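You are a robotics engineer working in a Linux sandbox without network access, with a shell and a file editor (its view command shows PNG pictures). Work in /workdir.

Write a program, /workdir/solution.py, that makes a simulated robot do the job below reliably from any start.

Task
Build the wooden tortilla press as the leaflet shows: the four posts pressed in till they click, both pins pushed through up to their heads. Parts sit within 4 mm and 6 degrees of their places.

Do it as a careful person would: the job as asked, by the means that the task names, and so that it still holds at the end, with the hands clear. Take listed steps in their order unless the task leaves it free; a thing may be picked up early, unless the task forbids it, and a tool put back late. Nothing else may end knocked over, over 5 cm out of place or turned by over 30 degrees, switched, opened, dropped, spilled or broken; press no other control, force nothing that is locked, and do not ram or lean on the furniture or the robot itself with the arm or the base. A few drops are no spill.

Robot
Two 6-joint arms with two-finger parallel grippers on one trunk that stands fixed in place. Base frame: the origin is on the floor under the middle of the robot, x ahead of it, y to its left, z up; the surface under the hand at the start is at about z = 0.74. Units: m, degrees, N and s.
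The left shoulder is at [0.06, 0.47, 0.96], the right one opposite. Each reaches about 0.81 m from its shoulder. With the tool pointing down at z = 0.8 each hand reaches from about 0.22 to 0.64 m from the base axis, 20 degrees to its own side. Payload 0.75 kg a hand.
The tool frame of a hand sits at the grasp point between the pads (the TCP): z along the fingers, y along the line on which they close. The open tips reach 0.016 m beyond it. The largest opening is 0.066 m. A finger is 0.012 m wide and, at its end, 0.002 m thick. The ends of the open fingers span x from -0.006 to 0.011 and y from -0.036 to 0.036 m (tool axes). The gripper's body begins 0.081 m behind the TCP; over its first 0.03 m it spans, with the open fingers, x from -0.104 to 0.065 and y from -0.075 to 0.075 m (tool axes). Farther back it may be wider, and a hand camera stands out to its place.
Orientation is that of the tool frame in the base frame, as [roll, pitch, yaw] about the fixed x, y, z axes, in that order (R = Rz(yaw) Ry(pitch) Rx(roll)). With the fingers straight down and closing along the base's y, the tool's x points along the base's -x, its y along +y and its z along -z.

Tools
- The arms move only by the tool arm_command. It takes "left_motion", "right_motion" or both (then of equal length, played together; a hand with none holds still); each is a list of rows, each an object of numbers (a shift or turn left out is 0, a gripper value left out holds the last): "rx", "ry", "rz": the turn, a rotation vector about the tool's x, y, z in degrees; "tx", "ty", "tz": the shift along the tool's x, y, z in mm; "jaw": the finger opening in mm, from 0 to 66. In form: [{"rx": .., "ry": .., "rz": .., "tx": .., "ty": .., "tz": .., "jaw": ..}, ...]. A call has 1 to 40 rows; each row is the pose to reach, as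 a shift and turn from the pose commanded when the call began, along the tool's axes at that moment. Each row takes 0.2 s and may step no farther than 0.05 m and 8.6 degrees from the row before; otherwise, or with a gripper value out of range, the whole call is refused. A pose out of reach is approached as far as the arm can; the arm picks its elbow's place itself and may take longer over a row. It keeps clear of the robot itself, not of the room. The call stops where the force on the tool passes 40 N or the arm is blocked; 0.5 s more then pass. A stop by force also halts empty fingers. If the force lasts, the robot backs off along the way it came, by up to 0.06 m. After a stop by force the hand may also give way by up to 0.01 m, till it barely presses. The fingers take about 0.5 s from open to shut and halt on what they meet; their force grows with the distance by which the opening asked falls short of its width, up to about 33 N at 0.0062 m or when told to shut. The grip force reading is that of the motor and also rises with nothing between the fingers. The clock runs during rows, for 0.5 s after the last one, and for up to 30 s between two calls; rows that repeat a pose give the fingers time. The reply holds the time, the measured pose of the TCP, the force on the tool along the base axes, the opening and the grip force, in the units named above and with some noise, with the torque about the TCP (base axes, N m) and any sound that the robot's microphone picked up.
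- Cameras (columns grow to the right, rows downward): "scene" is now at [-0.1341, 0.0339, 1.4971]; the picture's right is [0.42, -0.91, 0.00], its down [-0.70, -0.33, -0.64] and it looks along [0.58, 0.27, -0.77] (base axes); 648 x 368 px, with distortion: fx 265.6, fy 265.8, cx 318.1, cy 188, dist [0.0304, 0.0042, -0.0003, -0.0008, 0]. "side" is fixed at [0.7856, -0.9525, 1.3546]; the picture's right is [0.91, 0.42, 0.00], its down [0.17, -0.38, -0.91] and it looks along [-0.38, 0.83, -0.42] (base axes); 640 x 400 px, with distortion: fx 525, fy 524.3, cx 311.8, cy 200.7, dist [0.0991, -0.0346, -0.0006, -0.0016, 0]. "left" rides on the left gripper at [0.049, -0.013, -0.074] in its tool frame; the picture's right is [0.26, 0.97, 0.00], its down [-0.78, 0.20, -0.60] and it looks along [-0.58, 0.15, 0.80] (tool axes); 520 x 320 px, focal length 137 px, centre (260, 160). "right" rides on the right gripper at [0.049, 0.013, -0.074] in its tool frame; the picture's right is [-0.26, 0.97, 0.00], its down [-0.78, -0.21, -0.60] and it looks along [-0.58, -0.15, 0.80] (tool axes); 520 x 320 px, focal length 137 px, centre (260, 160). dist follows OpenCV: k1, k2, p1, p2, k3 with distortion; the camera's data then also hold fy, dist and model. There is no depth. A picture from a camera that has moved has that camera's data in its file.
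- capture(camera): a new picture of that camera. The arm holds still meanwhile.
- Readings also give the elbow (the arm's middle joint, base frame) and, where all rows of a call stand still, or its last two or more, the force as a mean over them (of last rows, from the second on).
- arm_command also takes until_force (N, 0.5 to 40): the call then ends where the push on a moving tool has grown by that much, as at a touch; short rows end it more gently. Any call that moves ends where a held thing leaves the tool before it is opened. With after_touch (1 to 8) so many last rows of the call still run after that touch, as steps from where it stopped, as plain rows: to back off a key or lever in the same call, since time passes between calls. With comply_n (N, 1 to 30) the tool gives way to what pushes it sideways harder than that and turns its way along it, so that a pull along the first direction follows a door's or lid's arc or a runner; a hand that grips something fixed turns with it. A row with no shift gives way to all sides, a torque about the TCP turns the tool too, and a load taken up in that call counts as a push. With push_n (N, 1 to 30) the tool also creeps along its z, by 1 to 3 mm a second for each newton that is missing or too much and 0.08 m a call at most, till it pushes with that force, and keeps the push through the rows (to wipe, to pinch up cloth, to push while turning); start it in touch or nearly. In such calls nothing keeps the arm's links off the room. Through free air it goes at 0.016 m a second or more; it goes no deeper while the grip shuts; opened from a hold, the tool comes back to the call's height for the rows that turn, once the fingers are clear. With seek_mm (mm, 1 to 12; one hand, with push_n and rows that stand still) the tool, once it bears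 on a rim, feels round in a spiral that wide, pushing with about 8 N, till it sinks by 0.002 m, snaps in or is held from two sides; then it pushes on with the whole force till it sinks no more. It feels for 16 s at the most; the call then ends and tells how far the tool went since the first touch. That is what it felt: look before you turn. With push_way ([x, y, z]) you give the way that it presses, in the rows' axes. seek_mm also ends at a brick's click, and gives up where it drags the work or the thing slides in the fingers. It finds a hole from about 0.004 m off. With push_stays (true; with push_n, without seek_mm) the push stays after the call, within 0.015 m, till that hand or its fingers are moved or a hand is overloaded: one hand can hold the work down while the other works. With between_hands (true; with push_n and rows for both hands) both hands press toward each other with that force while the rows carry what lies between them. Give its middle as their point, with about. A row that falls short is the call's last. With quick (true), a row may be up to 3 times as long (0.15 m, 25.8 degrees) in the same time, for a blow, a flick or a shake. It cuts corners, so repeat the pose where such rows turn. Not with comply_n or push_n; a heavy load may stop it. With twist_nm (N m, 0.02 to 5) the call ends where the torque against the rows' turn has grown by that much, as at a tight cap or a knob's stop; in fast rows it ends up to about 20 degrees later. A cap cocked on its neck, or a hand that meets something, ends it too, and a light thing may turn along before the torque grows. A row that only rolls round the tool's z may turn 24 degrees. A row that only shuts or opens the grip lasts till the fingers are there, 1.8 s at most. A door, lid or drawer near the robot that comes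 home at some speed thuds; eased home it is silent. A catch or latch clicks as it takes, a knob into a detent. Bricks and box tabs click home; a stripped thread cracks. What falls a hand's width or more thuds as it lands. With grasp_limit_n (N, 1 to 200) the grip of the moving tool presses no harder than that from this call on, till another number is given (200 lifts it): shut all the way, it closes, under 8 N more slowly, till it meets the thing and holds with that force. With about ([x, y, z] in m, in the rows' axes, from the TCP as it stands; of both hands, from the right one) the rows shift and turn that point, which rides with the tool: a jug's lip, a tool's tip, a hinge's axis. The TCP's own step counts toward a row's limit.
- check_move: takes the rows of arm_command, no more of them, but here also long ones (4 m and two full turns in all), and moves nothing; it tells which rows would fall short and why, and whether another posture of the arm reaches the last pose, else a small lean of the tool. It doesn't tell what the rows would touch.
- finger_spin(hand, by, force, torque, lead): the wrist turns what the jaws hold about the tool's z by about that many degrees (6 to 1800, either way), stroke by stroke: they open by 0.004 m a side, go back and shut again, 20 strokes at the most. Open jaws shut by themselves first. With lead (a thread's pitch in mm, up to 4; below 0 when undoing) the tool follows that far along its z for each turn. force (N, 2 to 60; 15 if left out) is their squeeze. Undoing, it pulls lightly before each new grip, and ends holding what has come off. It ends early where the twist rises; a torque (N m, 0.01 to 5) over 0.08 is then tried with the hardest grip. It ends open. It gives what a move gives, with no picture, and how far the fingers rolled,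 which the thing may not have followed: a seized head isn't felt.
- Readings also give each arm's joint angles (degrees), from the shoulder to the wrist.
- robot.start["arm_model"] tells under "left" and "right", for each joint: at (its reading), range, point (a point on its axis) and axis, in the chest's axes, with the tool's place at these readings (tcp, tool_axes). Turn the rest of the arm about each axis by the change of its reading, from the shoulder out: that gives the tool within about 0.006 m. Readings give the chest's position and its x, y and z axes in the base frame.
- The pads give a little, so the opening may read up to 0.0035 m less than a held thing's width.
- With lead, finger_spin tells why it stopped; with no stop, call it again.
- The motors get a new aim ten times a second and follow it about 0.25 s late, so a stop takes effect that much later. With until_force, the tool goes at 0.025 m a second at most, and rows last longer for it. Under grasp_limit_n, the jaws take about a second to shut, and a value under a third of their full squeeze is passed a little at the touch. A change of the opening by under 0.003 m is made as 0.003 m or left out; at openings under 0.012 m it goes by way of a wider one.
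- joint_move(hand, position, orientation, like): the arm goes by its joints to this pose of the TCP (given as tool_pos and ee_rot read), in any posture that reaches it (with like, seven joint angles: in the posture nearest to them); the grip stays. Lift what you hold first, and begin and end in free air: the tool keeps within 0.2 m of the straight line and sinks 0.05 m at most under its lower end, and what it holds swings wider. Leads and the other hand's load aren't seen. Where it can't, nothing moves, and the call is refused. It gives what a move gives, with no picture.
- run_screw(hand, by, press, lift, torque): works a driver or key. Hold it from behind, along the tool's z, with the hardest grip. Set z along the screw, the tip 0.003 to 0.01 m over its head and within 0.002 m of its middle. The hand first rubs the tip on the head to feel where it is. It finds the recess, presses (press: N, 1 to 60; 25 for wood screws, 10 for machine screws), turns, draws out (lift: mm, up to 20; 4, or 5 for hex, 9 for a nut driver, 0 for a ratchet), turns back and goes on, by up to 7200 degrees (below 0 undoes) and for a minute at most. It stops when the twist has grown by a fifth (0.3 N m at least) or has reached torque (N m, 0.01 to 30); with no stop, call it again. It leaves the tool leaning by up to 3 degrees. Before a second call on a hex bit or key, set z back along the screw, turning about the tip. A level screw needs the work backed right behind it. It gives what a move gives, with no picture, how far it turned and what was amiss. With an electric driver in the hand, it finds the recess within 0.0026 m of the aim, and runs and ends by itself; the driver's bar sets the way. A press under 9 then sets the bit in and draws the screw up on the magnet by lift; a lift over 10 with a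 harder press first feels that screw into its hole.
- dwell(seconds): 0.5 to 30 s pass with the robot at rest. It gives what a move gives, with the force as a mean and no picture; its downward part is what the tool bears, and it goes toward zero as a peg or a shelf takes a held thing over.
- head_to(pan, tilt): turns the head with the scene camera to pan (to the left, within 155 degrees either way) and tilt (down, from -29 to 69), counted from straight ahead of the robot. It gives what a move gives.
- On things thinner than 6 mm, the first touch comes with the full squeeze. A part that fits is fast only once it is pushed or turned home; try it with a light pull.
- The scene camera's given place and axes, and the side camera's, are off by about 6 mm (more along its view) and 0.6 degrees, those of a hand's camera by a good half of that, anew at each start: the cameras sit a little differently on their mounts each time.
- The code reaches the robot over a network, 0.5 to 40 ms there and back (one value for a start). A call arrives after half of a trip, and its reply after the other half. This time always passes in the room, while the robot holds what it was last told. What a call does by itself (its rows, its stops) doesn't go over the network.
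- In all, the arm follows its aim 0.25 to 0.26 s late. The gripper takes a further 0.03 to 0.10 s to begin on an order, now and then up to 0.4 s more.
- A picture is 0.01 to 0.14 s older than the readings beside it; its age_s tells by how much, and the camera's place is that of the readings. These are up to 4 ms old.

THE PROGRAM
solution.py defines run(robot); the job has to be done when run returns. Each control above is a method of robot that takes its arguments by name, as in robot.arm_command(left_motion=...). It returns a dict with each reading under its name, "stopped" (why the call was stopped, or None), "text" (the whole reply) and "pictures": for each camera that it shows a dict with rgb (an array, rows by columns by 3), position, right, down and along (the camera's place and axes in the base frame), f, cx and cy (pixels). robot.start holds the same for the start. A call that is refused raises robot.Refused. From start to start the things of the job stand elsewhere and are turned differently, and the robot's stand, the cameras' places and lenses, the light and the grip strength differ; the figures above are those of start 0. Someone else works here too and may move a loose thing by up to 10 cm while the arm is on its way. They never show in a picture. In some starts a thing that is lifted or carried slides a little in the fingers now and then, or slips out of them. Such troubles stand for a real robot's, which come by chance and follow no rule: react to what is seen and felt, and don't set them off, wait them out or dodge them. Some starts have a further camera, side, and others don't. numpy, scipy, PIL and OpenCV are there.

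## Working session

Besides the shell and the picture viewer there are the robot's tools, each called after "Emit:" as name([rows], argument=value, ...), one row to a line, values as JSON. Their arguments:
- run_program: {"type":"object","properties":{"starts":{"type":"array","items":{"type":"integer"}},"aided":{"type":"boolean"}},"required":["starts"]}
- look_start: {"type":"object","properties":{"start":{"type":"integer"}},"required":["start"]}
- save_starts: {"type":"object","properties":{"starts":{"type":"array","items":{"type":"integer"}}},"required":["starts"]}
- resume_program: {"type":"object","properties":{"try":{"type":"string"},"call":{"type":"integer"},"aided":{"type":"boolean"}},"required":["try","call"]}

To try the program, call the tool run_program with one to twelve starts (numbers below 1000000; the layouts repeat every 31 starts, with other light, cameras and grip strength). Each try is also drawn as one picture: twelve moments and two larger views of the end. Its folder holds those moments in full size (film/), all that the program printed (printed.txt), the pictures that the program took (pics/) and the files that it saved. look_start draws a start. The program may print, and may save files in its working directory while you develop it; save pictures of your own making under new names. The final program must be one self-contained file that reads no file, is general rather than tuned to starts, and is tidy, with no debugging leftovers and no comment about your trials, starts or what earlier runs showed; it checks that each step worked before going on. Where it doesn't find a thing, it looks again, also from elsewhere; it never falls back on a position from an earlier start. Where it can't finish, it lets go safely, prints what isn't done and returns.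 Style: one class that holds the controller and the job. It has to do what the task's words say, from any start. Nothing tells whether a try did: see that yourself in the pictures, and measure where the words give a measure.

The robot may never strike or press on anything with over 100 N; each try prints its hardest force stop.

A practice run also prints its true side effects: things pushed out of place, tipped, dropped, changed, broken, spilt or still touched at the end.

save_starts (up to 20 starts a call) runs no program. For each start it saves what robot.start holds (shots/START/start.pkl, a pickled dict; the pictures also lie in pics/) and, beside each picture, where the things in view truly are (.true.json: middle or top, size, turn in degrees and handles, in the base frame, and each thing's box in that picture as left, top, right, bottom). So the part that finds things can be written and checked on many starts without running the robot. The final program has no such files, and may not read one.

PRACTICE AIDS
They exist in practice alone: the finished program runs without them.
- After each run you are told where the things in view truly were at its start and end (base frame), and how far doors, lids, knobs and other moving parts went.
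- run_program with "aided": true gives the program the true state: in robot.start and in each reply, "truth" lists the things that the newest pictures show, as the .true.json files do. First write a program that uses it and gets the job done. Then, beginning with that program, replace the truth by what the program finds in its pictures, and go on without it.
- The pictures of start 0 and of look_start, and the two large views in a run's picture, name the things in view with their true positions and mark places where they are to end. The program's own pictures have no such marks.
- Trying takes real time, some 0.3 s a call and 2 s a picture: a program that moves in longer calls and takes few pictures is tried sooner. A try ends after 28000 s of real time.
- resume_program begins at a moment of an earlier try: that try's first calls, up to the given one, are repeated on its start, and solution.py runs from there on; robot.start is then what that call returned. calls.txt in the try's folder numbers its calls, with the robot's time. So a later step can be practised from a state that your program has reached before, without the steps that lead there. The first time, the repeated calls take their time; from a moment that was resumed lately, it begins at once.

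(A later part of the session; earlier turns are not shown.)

View /workdir/runs/015_start8/film.png

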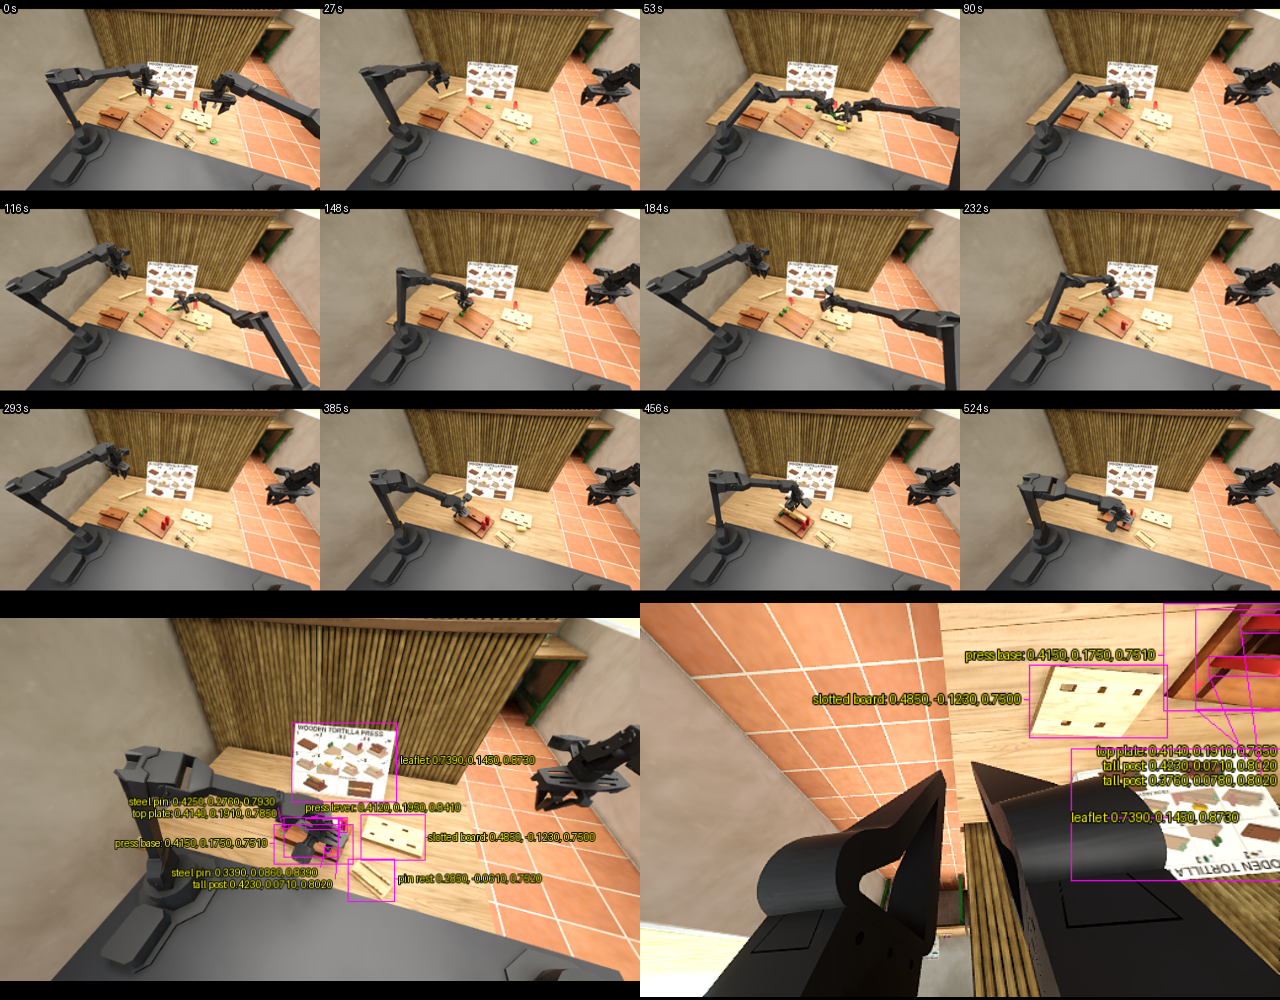

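```bash
cd /workdir && wc -l src/*.py dev/*.py && cat mk
```

```text
   243 src/a_geom.py
   172 src/b_shapes.py
    20 src/bb_steps.py
   183 src/c_vision.py
   243 src/d_sense.py
   177 src/f_move.py
   167 src/g_plan.py
   110 src/h_hands.py
   106 src/i_fit.py
    72 dev/ba.py
    16 dev/cal1.py
    30 dev/e1.py
    77 dev/e2.py
    63 dev/e3.py
    19 dev/e4.py
    31 dev/fit1.py
    22 dev/joints.py
     7 dev/load.py
    70 dev/log.py
    30 dev/models.py
    16 dev/mont.py
    14 dev/planstat.py
    15 dev/shares.py
    32 dev/truth.py
    38 dev/view.py
    31 dev/vis0.py
   105 dev/vis1.py
    93 dev/xlib.py
  2202 total
#!/bin/bash
# ./mk [dev files...] : builds solution.py
cd /workdir; cat $(ls src/*.py | LC_ALL=C sort) "$@" > solution.py
```

```bash
cd /workdir && cat src/a_geom.py src/b_shapes.py src/bb_steps.py
```

```text
"""Builds the wooden tortilla press with two arms.

One Kalman filter holds the poses of all things and the errors of the arms and cameras. It is fed by fitting the
edges of solid models to the pictures. Grasps, handovers and paths are searched for on that estimate.
Lengths are in metres and angles in degrees, except in the shapes, which are drawn in millimetres.
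"""
from types import SimpleNamespace as Record

import cv2
import numpy as np
from scipy.linalg import block_diag
from scipy.spatial import ConvexHull
from scipy.spatial.transform import Rotation

MM = 0.001
TABLE = 0.74
X, Y, Z = np.eye(3)
norm = np.linalg.norm


# ---------------------------------------------------------------- poses

def shift(*offset):
    """The pose(s) that only shift, given as x, y, z or as an array of vectors."""
    offset = np.asarray(offset if len(offset) == 3 else offset[0], float)
    pose = np.tile(np.eye(4), offset.shape[:-1] + (1, 1))
    pose[..., :3, 3] = offset
    return pose


def turn(axis, degrees):
    """The pose(s) that only turn about a unit axis."""
    angle = np.radians(degrees)[..., None, None]
    cross = np.zeros((4, 4))
    cross[:3, :3] = np.cross(np.eye(3), axis)
    return np.eye(4) + np.sin(angle) * cross + (1 - np.cos(angle)) * (cross @ cross)


def frame(y_axis, z_axis, origin=(0, 0, 0)):
    pose = shift(origin)
    pose[:3, :3] = np.c_[np.cross(y_axis, z_axis), y_axis, z_axis]
    return pose


def inverse(pose):
    result = pose.copy()
    result[..., :3, :3] = np.swapaxes(pose[..., :3, :3], -1, -2)
    result[..., :3, 3:] = -result[..., :3, :3] @ pose[..., :3, 3:]
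    return result


def apply(pose, points):
    return points @ np.swapaxes(pose[..., :3, :3], -1, -2) + pose[..., None, :3, 3]


def from_twist(twist):
    """A pose from a shift and a rotation vector in radians."""
    pose = shift(twist[:3])
    pose[:3, :3] = cv2.Rodrigues(np.array(twist[3:], float))[0]
    return pose


def to_twist(pose):
    return np.r_[pose[:3, 3], Rotation.from_matrix(pose[:3, :3]).as_rotvec()]


def adjoint(pose):
    rotation = pose[:3, :3]
    return np.block([[rotation, np.cross(np.eye(3), pose[:3, 3]) @ rotation], [np.zeros((3, 3)), rotation]])


def spread(millimetres, degrees):
    """The covariance of a twist with these standard deviations."""
    return np.diag(np.r_[np.ones(3) * millimetres * MM, np.ones(3) * np.radians(degrees)] ** 2)


def unit(vector):
    return vector / (norm(vector, axis=-1, keepdims=True) + 1e-12)


def angle_between(a, b):
    return np.degrees(np.arccos(np.clip((a * b).sum(-1), -1, 1)))


# ---------------------------------------------------------------- the arms

SHOULDERS = {"left": np.array([0.06, 0.47, 0.96]), "right": np.array([0.06, -0.47, 0.96])}
UPPER_ARM, ELBOW_SET, FOREARM, HAND = 0.30585, 11.227, 0.3, 0.1998
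JOINT_AXES = (Z, Y, Y, Z, Y, Z)
LINKS = (shift(0, 0, 0), shift(0, 0, 0), shift(UPPER_ARM * turn(Y, ELBOW_SET)[:3, 2]), shift(0, 0, 0),
         shift(0, 0, FOREARM), shift(0, 0, 0))
STIFFNESS = np.radians([43, 265, 227, 10, 37, 10.4])
JOINT_RANGE = np.array([[-175, -104, 2, -175, -105, -175], [175, 70, 178, 175, 126, 175.0]])


def chain(side, joints):
    """The frames of the six joints and of the tool."""
    frames, pose = [], shift(SHOULDERS[side])
    for i, (link, axis) in enumerate(zip(LINKS, JOINT_AXES)):
        pose = pose @ link @ turn(axis, joints[..., i])
        frames.append(pose)
    return frames + [pose @ shift(0, 0, HAND)]


def joint_torques(frames, point, force):
    """The torque about each joint of a force at a point of the hand."""
    return np.array([joint[:3, :3] @ axis @ np.cross(point - joint[:3, 3], force)
                     for joint, axis in zip(frames, JOINT_AXES)])


def gravity_torques(frames, payload):
    """The torque of the arm's weight and of a payload about each joint."""
    places = [frames[2][:3, 3], frames[4][:3, 3], (frames[4][:3, 3] + frames[6][:3, 3]) / 2, frames[6][:3, 3]]
    weights = 9.81 * np.array([1.0, 0.7, 0.7, payload])
    return np.array([frames[i][:3, :3] @ JOINT_AXES[i] @ np.cross(weights @ (places - frames[i][:3, 3]) if i < 2 else
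                                                                  weights[1:] @ (places[1:] - frames[i][:3, 3]), -Z)
                     for i in range(6)])


def hand_camera_mount(side):
    way = 1 if side == "left" else -1
    pose = shift(0.0487, -0.0128 * way, -0.0742)
    pose[:3, :3] = Rotation.from_matrix([[0.2561 * way, -0.7752, -0.5774], [0.9666, 0.2049 * way, 0.1538 * way],
                                         [-0.0009 * way, -0.5975, 0.8018]]).as_matrix()
    return pose


def postures(side, tool):
    """The joint angles that reach the tool pose(s), for both ways to bend the wrist; NaN out of reach."""
    wrist = tool[..., :3, 3] - HAND * tool[..., :3, 2] - SHOULDERS[side]
    waist = np.degrees(np.arctan2(wrist[..., 1], wrist[..., 0]))
    cosine = ((wrist ** 2).sum(-1) - UPPER_ARM ** 2 - FOREARM ** 2) / (2 * UPPER_ARM * FOREARM)
    bend = np.arccos(np.where(np.abs(cosine) < 1, cosine, np.nan))
    lean = (np.arctan2(norm(wrist[..., :2], axis=-1), wrist[..., 2])
            - np.arctan2(FOREARM * np.sin(bend), UPPER_ARM + FOREARM * cosine))
    shoulder, elbow = np.degrees(lean) - ELBOW_SET, np.degrees(bend) + ELBOW_SET
    rest = turn(Y, -shoulder - elbow) @ turn(Z, -waist) @ tool
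    pitch = np.degrees(np.arccos(np.clip(rest[..., 2, 2], -1, 1)))
    return np.stack([np.stack([waist, shoulder, elbow,
                               np.degrees(np.arctan2(way * rest[..., 1, 2], way * rest[..., 0, 2])), way * pitch,
                               np.degrees(np.arctan2(way * rest[..., 2, 1], -way * rest[..., 2, 0]))], -1)
                     for way in (1, -1)], -2)


def strain(joints):
    """How awkward a posture is: grows near the joints' stops and near straight joints, infinite beyond."""
    room = np.minimum(joints - JOINT_RANGE[0], JOINT_RANGE[1] - joints)
    room = np.concatenate([(room - [3, 1.5, 3, 5, 4, 5]) / [10, 5, 10, 20, 12, 15],
                           (joints[..., 2:3] - ELBOW_SET - 13) / 22, (np.abs(joints[..., 4:5]) - 10) / 20], -1)
    cost = (2 * np.clip(1 - room, 0, 1) ** 2).sum(-1) + (joints[..., 3] / 110) ** 2 + 0.3 * (joints[..., 4] < 0)
    return np.where((room > 0).all(-1), cost, np.inf)


# ---------------------------------------------------------------- shapes

COLOURS = dict(table=(205, 165, 115), brown=(180, 108, 70), green=(70, 170, 70), red=(235, 65, 65),
               yellow=(250, 215, 60), pine=(245, 215, 155), beech=(225, 188, 122), hole=(45, 25, 18),
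               pine_hole=(110, 75, 40), green_hole=(18, 45, 16), red_hole=(70, 14, 12),
               black=(45, 42, 45), steel=(240, 235, 228), robot=(35, 33, 35),
               green_dot=(90, 200, 90), red_dot=(240, 90, 90), paper=(235, 235, 235))


def box(x0, x1, y0, y1, z0, z1):
    return [(x, y, z) for x in (x0, x1) for y in (y0, y1) for z in (z0, z1)]


def arc(u, v, radius, start=0, end=360, pieces=16):
    angles = np.radians(np.linspace(start, end, pieces + 1))
    return list(zip(u + radius * np.cos(angles), v + radius * np.sin(angles)))


def along_y(profile, *ys):
    return [(x, y, z) for x, z in profile for y in ys]


def make_solid(corners, colour):
    """A convex solid with its planes and with samples of its edges: place, way, both normals, length."""
    corners = np.unique(np.round(np.array(corners, float) * MM, 7), axis=0)
    hull = ConvexHull(corners)
    planes = hull.equations[np.unique(np.round(hull.equations, 4), axis=0, return_index=True)[1]]
    samples = []
    for i, face in enumerate(hull.simplices):
        for k, j in enumerate(hull.neighbors[i]):
            normals = hull.equations[[i, j], :3]
            a, b = corners[np.delete(face, k)]
            length = norm(b - a)
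            if j > i and normals[0] @ normals[1] < 0.9995 and length > 1.2 * MM:
                count = int(np.clip(round(length / (1.5 * MM)), 1, 100))
                samples += [np.r_[a + (b - a) * (n + 0.5) / count, (b - a) / length, normals.ravel(), length / count]
                            for n in range(count)]
    return Record(corners=corners, planes=planes, colour=COLOURS[colour], edges=np.array(samples))


def make_model(*parts, creases=True):
    """What a camera sees of a thing: a set of coloured convex solids, with or without the edges within a colour."""
    solids = [make_solid(*part) for part in parts]
    most = max(len(solid.planes) for solid in solids)
    corners = np.vstack([solid.corners for solid in solids])
    middle = (corners.min(0) + corners.max(0)) / 2
    return Record(planes=np.array([solid.planes[np.arange(most) % len(solid.planes)] for solid in solids]),
                  colours=np.array([solid.colour for solid in solids], float),
                  edges=np.vstack([solid.edges for solid in solids]),
                  owner=np.concatenate([[i] * len(solid.edges) for i, solid in enumerate(solids)]),
                  corners=corners, middle=middle, radius=norm(corners - middle, axis=1).max(), creases=creases)


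def make_blocks(*bounds):
    """What a thing takes up: boxes, each as its pose and half sizes."""
    return [(shift(np.reshape(b, (3, 2)).mean(1) * MM), np.diff(np.reshape(b, (3, 2))).ravel() * MM / 2)
            for b in bounds]


def skin(blocks, step):
    """Points on the faces of boxes."""
    points = []
    for pose, half in blocks:
        grid = np.stack(np.meshgrid(*[np.linspace(-1, 1, int(np.ceil(2 * h / step)) + 1) for h in half]), -1)
        grid = grid.reshape(-1, 3)
        points.append(apply(pose, grid[np.abs(grid).max(1) == 1] * half))
    return np.vstack(points)


def placed(pose, blocks):
    return [(pose @ own, half) for own, half in blocks]


def distances(points, blocks, limit=0.03):
    """Each point's distance from the nearest box, negative inside, and at most the limit."""
    flat = points.reshape(-1, 3).astype(np.float32)
    result = np.full(len(flat), limit, np.float32)
    if len(flat):
        columns = np.ascontiguousarray(flat.T)
        low, high = columns.min(1), columns.max(1)
        for pose, half in blocks:
            middle, extent = pose[:3, 3], np.abs(pose[:3, :3]) @ half + limit
            if (middle + extent > low).all() and (middle - extent < high).all():
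                near = np.flatnonzero(np.logical_and.reduce(
                    [np.abs(columns[i] - np.float32(middle[i])) < extent[i] for i in range(3)]))
                beyond = np.abs(pose[:3, :3].T @ (columns[:, near] - middle[:, None])) - half[:, None]
                gap = norm(np.maximum(beyond, 0), axis=0) + np.minimum(beyond.max(0), 0)
                result[near] = np.minimum(result[near], gap)
    return result.reshape(points.shape[:-1])


PAD = np.array([(x, 0, z) for z in range(-7, 16, 2) for x in range(-5, 14, 2)
                if -1 - 0.18 * (16 - z) <= x <= 9 + 0.22 * (16 - z)]) * MM
TIP = np.array([4, 0, 16]) * MM


def make_grips(axis, width, face, points, angles=range(0, 360, 15)):
    """Tool poses that close along the axis at these points of a face, each with its width and its weakness."""
    low, high = (np.reshape(face, (3, 2)) * MM).T
    grips = []
    for point in np.array(points) * MM:
        for angle in angles:
            approach = turn(axis, angle)[:3, :3] @ (-Y if axis[2] else -Z)
            for depth in (4 * MM, 10 * MM):
                for way in (1, -1):
                    pose = frame(way * axis, approach, point + depth * approach) @ shift(-TIP)
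                    pad = apply(pose, PAD)
                    area = ((pad >= low) & (pad <= high)).all(1).sum() * 4
                    if area >= 48:
                        grips.append((pose, width * MM, 90 / area))
    return grips


def make_shape(parts, bounds, grips=(), symmetry=(Z, 1), lead=(0, 0, 0), centre=(0, 0, 0), mass=0.0,
               blur=(0.25, 0.2)):
    """A kind of thing. Its lead is the point that has to find its place; its centre is that of its mass; its blur is
    how far off it may seem to be."""
    blocks = make_blocks(*bounds)
    shape = Record(model=make_model(*parts), blocks=blocks, mass=mass, blur=spread(*blur),
                   symmetries=turn(symmetry[0], np.arange(symmetry[1]) * 360 / symmetry[1]),
                   lead=np.array(lead) * MM, centre=np.array(centre) * MM)
    if grips:
        shape.skin = skin(blocks, 14 * MM)
        poses, widths, weakness = map(np.array, zip(*grips))
        leverage = norm(apply(poses, PAD).mean(1) - shape.centre, axis=1) * mass * 250
        shape.grips = (shape.symmetries[:, None] @ poses).reshape(-1, 4, 4)
        shape.widths, shape.weakness = (np.tile(a, symmetry[1]) for a in (widths, weakness + leverage))
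    return shape


def make_post(hole, tenon, colour, holds):
    def profile(radius):
        return arc(0, hole, radius, 0, 180, 8) + [(-radius, 0), (radius, 0)]

    points = [(0, 0, z) for z in holds]
    return make_shape(
        [(along_y(profile(15), -6.3, 6.3) + along_y(profile(14), -7.3, 7.3), colour),
         (box(-tenon, tenon, -4.2, 4.2, -16, 0.5), "pine"),
         (along_y(arc(0, hole, 4.3, pieces=12), -7.33, 7.33), colour + "_hole")],
        [(-15, 15, -7.3, 7.3, 0, hole + 8), (-10, 10, -7.3, 7.3, hole, hole + 15), (-tenon, tenon, -4.2, 4.2, -16, 0)],
        make_grips(X, 30, (-1, 1, -6.5, 6.5, 0, hole + 2), points)
        + make_grips(Y, 14.6, (-14, 14, -1, 1, 0, hole + 12), points + [(0, 0, hole + 2)]),
        (Z, 2), lead=(0, 0, -16), centre=(0, 0, hole / 2 + 3), mass=0.0004 * hole)


def pin_parts(x, z):
    """Of a pin's shaft only the shine shows, which lies off its axis by x and z."""
    return [(along_y(arc(0, 0, 9.2), -15.7, 0), "black"),
            (along_y(arc(x, z, 1.95), -1, 70) + along_y(arc(x / 3, z / 3, 0.9), 77, 78), "steel")]


HINGE, POST_Y, POST_HALF = 101.7, 23.5, 7.3
LOW_HOLE, HIGH_HOLE, RIB_TOP = 31, 80, 46
SHAPES = {
    "base": make_shape(
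        [(box(-130, 130, -85, 85, -22, 0), "brown")]
        + [(box(x - half, x + half, y - 4.6, y + 4.6, -1, 0.03), "hole")
           for x, half in ((-HINGE, 7.25), (HINGE, 10.6)) for y in (-POST_Y, POST_Y)]
        + [([(u, v, z) for u, v in arc(x, y, 9) for z in (-1, 0.03)], colour)
           for x, colour in ((-HINGE, "green_dot"), (HINGE, "red_dot")) for y in (-60, 60)],
        [(-130, 130, -85, 85, -22, 0)]),
    "plate": make_shape(
        [(box(-85, 85, -85, 85, 0, 15.5), "brown"),
         (along_y(arc(-HINGE, LOW_HOLE, 14.7, 90, 270, 8) + [(78, 15), (78, 45.7)], -15, 15), "brown"),
         (box(-15.2, 15.2, -5.1, 5.1, 45, 45.73), "hole"),
         (along_y(arc(-HINGE, LOW_HOLE, 4.3, pieces=12), -15.03, 15.03), "hole")],
        [(-85, 85, -85, 85, 0, 16), (-117, 78, -15, 15, 16, RIB_TOP)],
        make_grips(Y, 30, (-100, 76, -1, 1, 16, RIB_TOP), [(x, 0, 31) for x in (-15, -6, 3)], range(-45, 46, 15)),
        lead=(-HINGE, 0, LOW_HOLE), centre=(-6, 0, 15), mass=0.4),
    "short post": make_post(LOW_HOLE, 7.1, "green", (7, 16, 24)),
    "tall post": make_post(HIGH_HOLE, 10.6, "red", (9, 25, 42, 58, 72)),
    "block": make_shape(
        [(box(-30, 30, -14, 14, 1, 21) + box(-29, 29, -15, 15, 1, 21) + box(-29, 29, -14, 14, 0, 22), "yellow"),
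         (box(-14.5, 14.5, -4.5, 4.5, -12, 0.5), "pine")],
        [(-30, 30, -15, 15, 0, 22), (-14.5, 14.5, -4.5, 4.5, -12, 0)],
        make_grips(Y, 30, (-29, 29, -1, 1, 1, 21), [(x, 0, 12) for x in (-20, -10, 0, 10, 20)])
        + make_grips(Z, 22, (-29, 29, -14, 14, 10, 12), [(x, 0, 11) for x in (-25, 25)]),
        (Z, 2), lead=(0, 0, -12), centre=(0, 0, 10), mass=0.03),
    "lever": make_shape(
        [(along_y(arc(0, 0, 12, -90, 90, 8) + [(-161, 12), (-161, -12)], -15, 15), "beech"),
         ([(x, u, v) for x, r in ((-160, 8.6), (-215, 11.8), (-226, 11), (-232, 7), (-234, 3))
           for u, v in arc(0, 0, r)], "beech"),
         (along_y(arc(0, 0, 4.3, pieces=12), -15.03, 15.03), "pine_hole")],
        [(-161, 12, -15, 15, -12, 12), (-234, -161, -12, 12, -12, 12)],
        make_grips(Y, 30, (-160, 5, -1, 1, -11, 11), [(-x, 0, 0) for x in range(30, 151, 20)], range(-60, 61, 15))
        + make_grips(Z, 24, (-160, 5, -14, 14, -1, 1), [(-x, 0, 0) for x in (50, 100, 150)], range(-45, 46, 15)),
        (X, 2), centre=(-98, 0, 0), mass=0.1),
    "pin": make_shape(
        pin_parts(0, 0),
        [(-8.5, 8.5, -16, 0, -8.5, 8.5), (-3.7, 3.7, 0, 78, -3.7, 3.7)],
        make_grips(X, 18.5, (-1, 1, -16, 0, -4, 4), [(0, -8, 0)], range(-60, 61, 15))
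        + make_grips(X, 7.8, (-1, 1, 0, 69, -3, 3), [(0, y, 0) for y in (14, 27, 36, 45, 58)], range(-45, 46, 15)),
        (Y, 24), lead=(0, 78, 0), centre=(0, 27, 0), mass=0.035, blur=(0.6, 1.0)),
    "board": make_shape(
        [(box(-110, 110, -60, 60, -20, 0), "pine")]
        + [(box(x - half, x + half, y - 5.3, y + 5.3, -1, 0.03), "pine_hole")
           for x, y, half in ((-75, -30, 7.6), (0, -30, 7.6), (70, -30, 15.7), (-40, 35, 11.1), (40, 35, 11.1))],
        [(-110, 110, -60, 60, -20, 0)]),
    "rest": make_shape(
        [(box(-70, 70, -35, 35, 0, 5), "beech")] + [(box(-60, 60, y - 4.8, y + 4.8, 4, 18), "beech") for y in (-20, 25)],
        [(-70, 70, -35, 35, 0, 5)] + [(-60, 60, y - 4.8, y + 4.8, 0, 25) for y in (-20, 25)]),
    "leaflet": make_shape(
        [([(x, y, z) for x in (-210, 210) for y, z in ((-96, 0), (-94, 0), (50, 265), (52, 264))], "paper")],
        [(-210, 210, -96 + 0.54 * z, 96, 0, z + 30) for z in range(0, 265, 30)]),
}

PIN_MODELS = [make_model(*pin_parts(x, z)) for x, z in arc(0, 0, 1.3, pieces=12)[:12]]


def shown(shape, pose):
    """The model of a shape and its pose. The shine on a pin stays on top however the pin is rolled."""
    if shape is SHAPES["pin"]:
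        return PIN_MODELS[round(np.degrees(np.arctan2(pose[2, 2], pose[2, 0])) / 30) % 12], pose
    return shape.model, pose


PLATFORM = (-250, 170, -650, 650, 783, 833)
PLATFORM_MODEL, PLATFORM_BLOCKS = make_model((box(*PLATFORM), "robot")), make_blocks(PLATFORM)

# A finger's sections as z, least x, greatest x and thickness; the gripper's body; both in the tool's frame.
FINGER = ((15.85, -1.05, 8.9, 0.15), (-15, -6.6, 15.8, 11.7))
FINGER_ROOM = ((16, -2, 10, 2), (0, -6, 12.5, 8), (-15, -12, 16, 14), (-30, -20, 21, 21), (-50, -28, 32, 24),
               (-78, -21, 25, 22))
BODY = ((-33, 25, -75, 75, -105, -77), (25, 62, -20, 20, -92, -72), (-104, -30, -24, 24, -130, -90),
        (-35, 35, -35, 35, -230, -105))


def finger_corners(sections, way):
    return [(x, way * y, z) for z, x0, x1, thick in sections for x in (x0, x1) for y in (0, thick)]


def finger_skin():
    heights = np.r_[16:-8:-3, -8:-79:-7]
    sections = [np.interp(-heights, *(np.array(FINGER_ROOM)[:, [0, i]] * [-1, 1]).T) for i in (1, 2, 3)]
    return np.array([(x, y, z) for z, x0, x1, thick in zip(heights, *sections)
                     for x in np.linspace(x0, x1, 4) for y in (0, thick)]) * MM


FINGERTIP_MODELS = [make_model((finger_corners(FINGER, way), "robot"), creases=False) for way in (1, -1)]
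KNUCKLE_MODELS = [make_model((finger_corners(((-14, -7.5, 16, 12), (-34, -13, 26, 22), (-44, -17, 32, 24),
                                              (-54, -21, 32, 24), (-78, -21, 25, 24)), way), "robot"))
                  for way in (1, -1)]
BODY_MODEL = make_model(*[(box(*bounds), "robot") for bounds in BODY])
LIMB_BOUNDS = (-30, 30, -35, 35, -30, 330)
LIMB_MODEL, LIMB_BLOCKS = make_model((box(*LIMB_BOUNDS), "robot")), make_blocks(LIMB_BOUNDS)
BODY_BLOCKS = make_blocks(*BODY)
FINGER_BLOCKS = [make_blocks(*[(lower[1], lower[2], *sorted((0, way * lower[3])), lower[0], upper[0])
                               for upper, lower in zip(FINGER_ROOM, FINGER_ROOM[1:])]) for way in (1, -1)]
FINGER_SKIN, BODY_SKIN = finger_skin(), skin(BODY_BLOCKS, 30 * MM)
SKIN_MARGIN = np.clip(-0.08 * np.r_[FINGER_SKIN[:, 2], FINGER_SKIN[:, 2], BODY_SKIN[:, 2]] - 0.002, 0, 0.01)


def gripper_skin(opening):
    """Points on the gripper for the given opening(s)."""
    finger = FINGER_SKIN + np.multiply.outer(opening, Y / 2)[..., None, :]
    return np.concatenate([finger, finger * [1, -1, 1], np.broadcast_to(BODY_SKIN, finger.shape[:-2] + BODY_SKIN.shape)], -2)


def gripper_blocks(opening):
    return (BODY_BLOCKS + placed(shift(0, opening / 2, 0), FINGER_BLOCKS[0])
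            + placed(shift(0, -opening / 2, 0), FINGER_BLOCKS[1]))



def make_step(name, kind, place, way, hover, rim, tilt, sight, host="base", short=0):
    """A part's place on its host and the way it goes in; from how far off it starts and where its lead meets the
    rim; how well a tilted hand does for it and how much it matters to see its lead; and by how much it is first
    left short of its place."""
    place = shift(np.array(place) * MM)
    return Record(name=name, kind=kind, host=host, place=place, entered=shift(-way * short * MM) @ place, way=way,
                  hover=hover * MM, rim=rim * MM, tilt=tilt, sight=sight, short=short * MM)


STEPS = (
    [make_step(f"{colour} post {n + 1}", kind, (x, y, 0), -Z, 45, 16, 25, 1.5)
     for colour, kind, x in (("green", "short post", -HINGE), ("red", "tall post", HINGE))
     for n, y in enumerate((-POST_Y, POST_Y))]
    + [make_step("top plate", "plate", (0, 0, 0), -Z, 110, 30, 40, 0),
       make_step("pin of the plate", "pin", (-HINGE, -POST_Y - POST_HALF, LOW_HOLE), Y, 45, 26, 45, 2, short=52),
       make_step("pressure block", "block", (0, 0, RIB_TOP), -Z, 45, 12, 35, 1, host="plate"),
       make_step("lever", "lever", (HINGE, 0, HIGH_HOLE), -Z, 55, 27, 40, 0),
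       make_step("pin of the lever", "pin", (HINGE, -POST_Y - POST_HALF, HIGH_HOLE), Y, 45, 26, 45, 2, short=52)])
```

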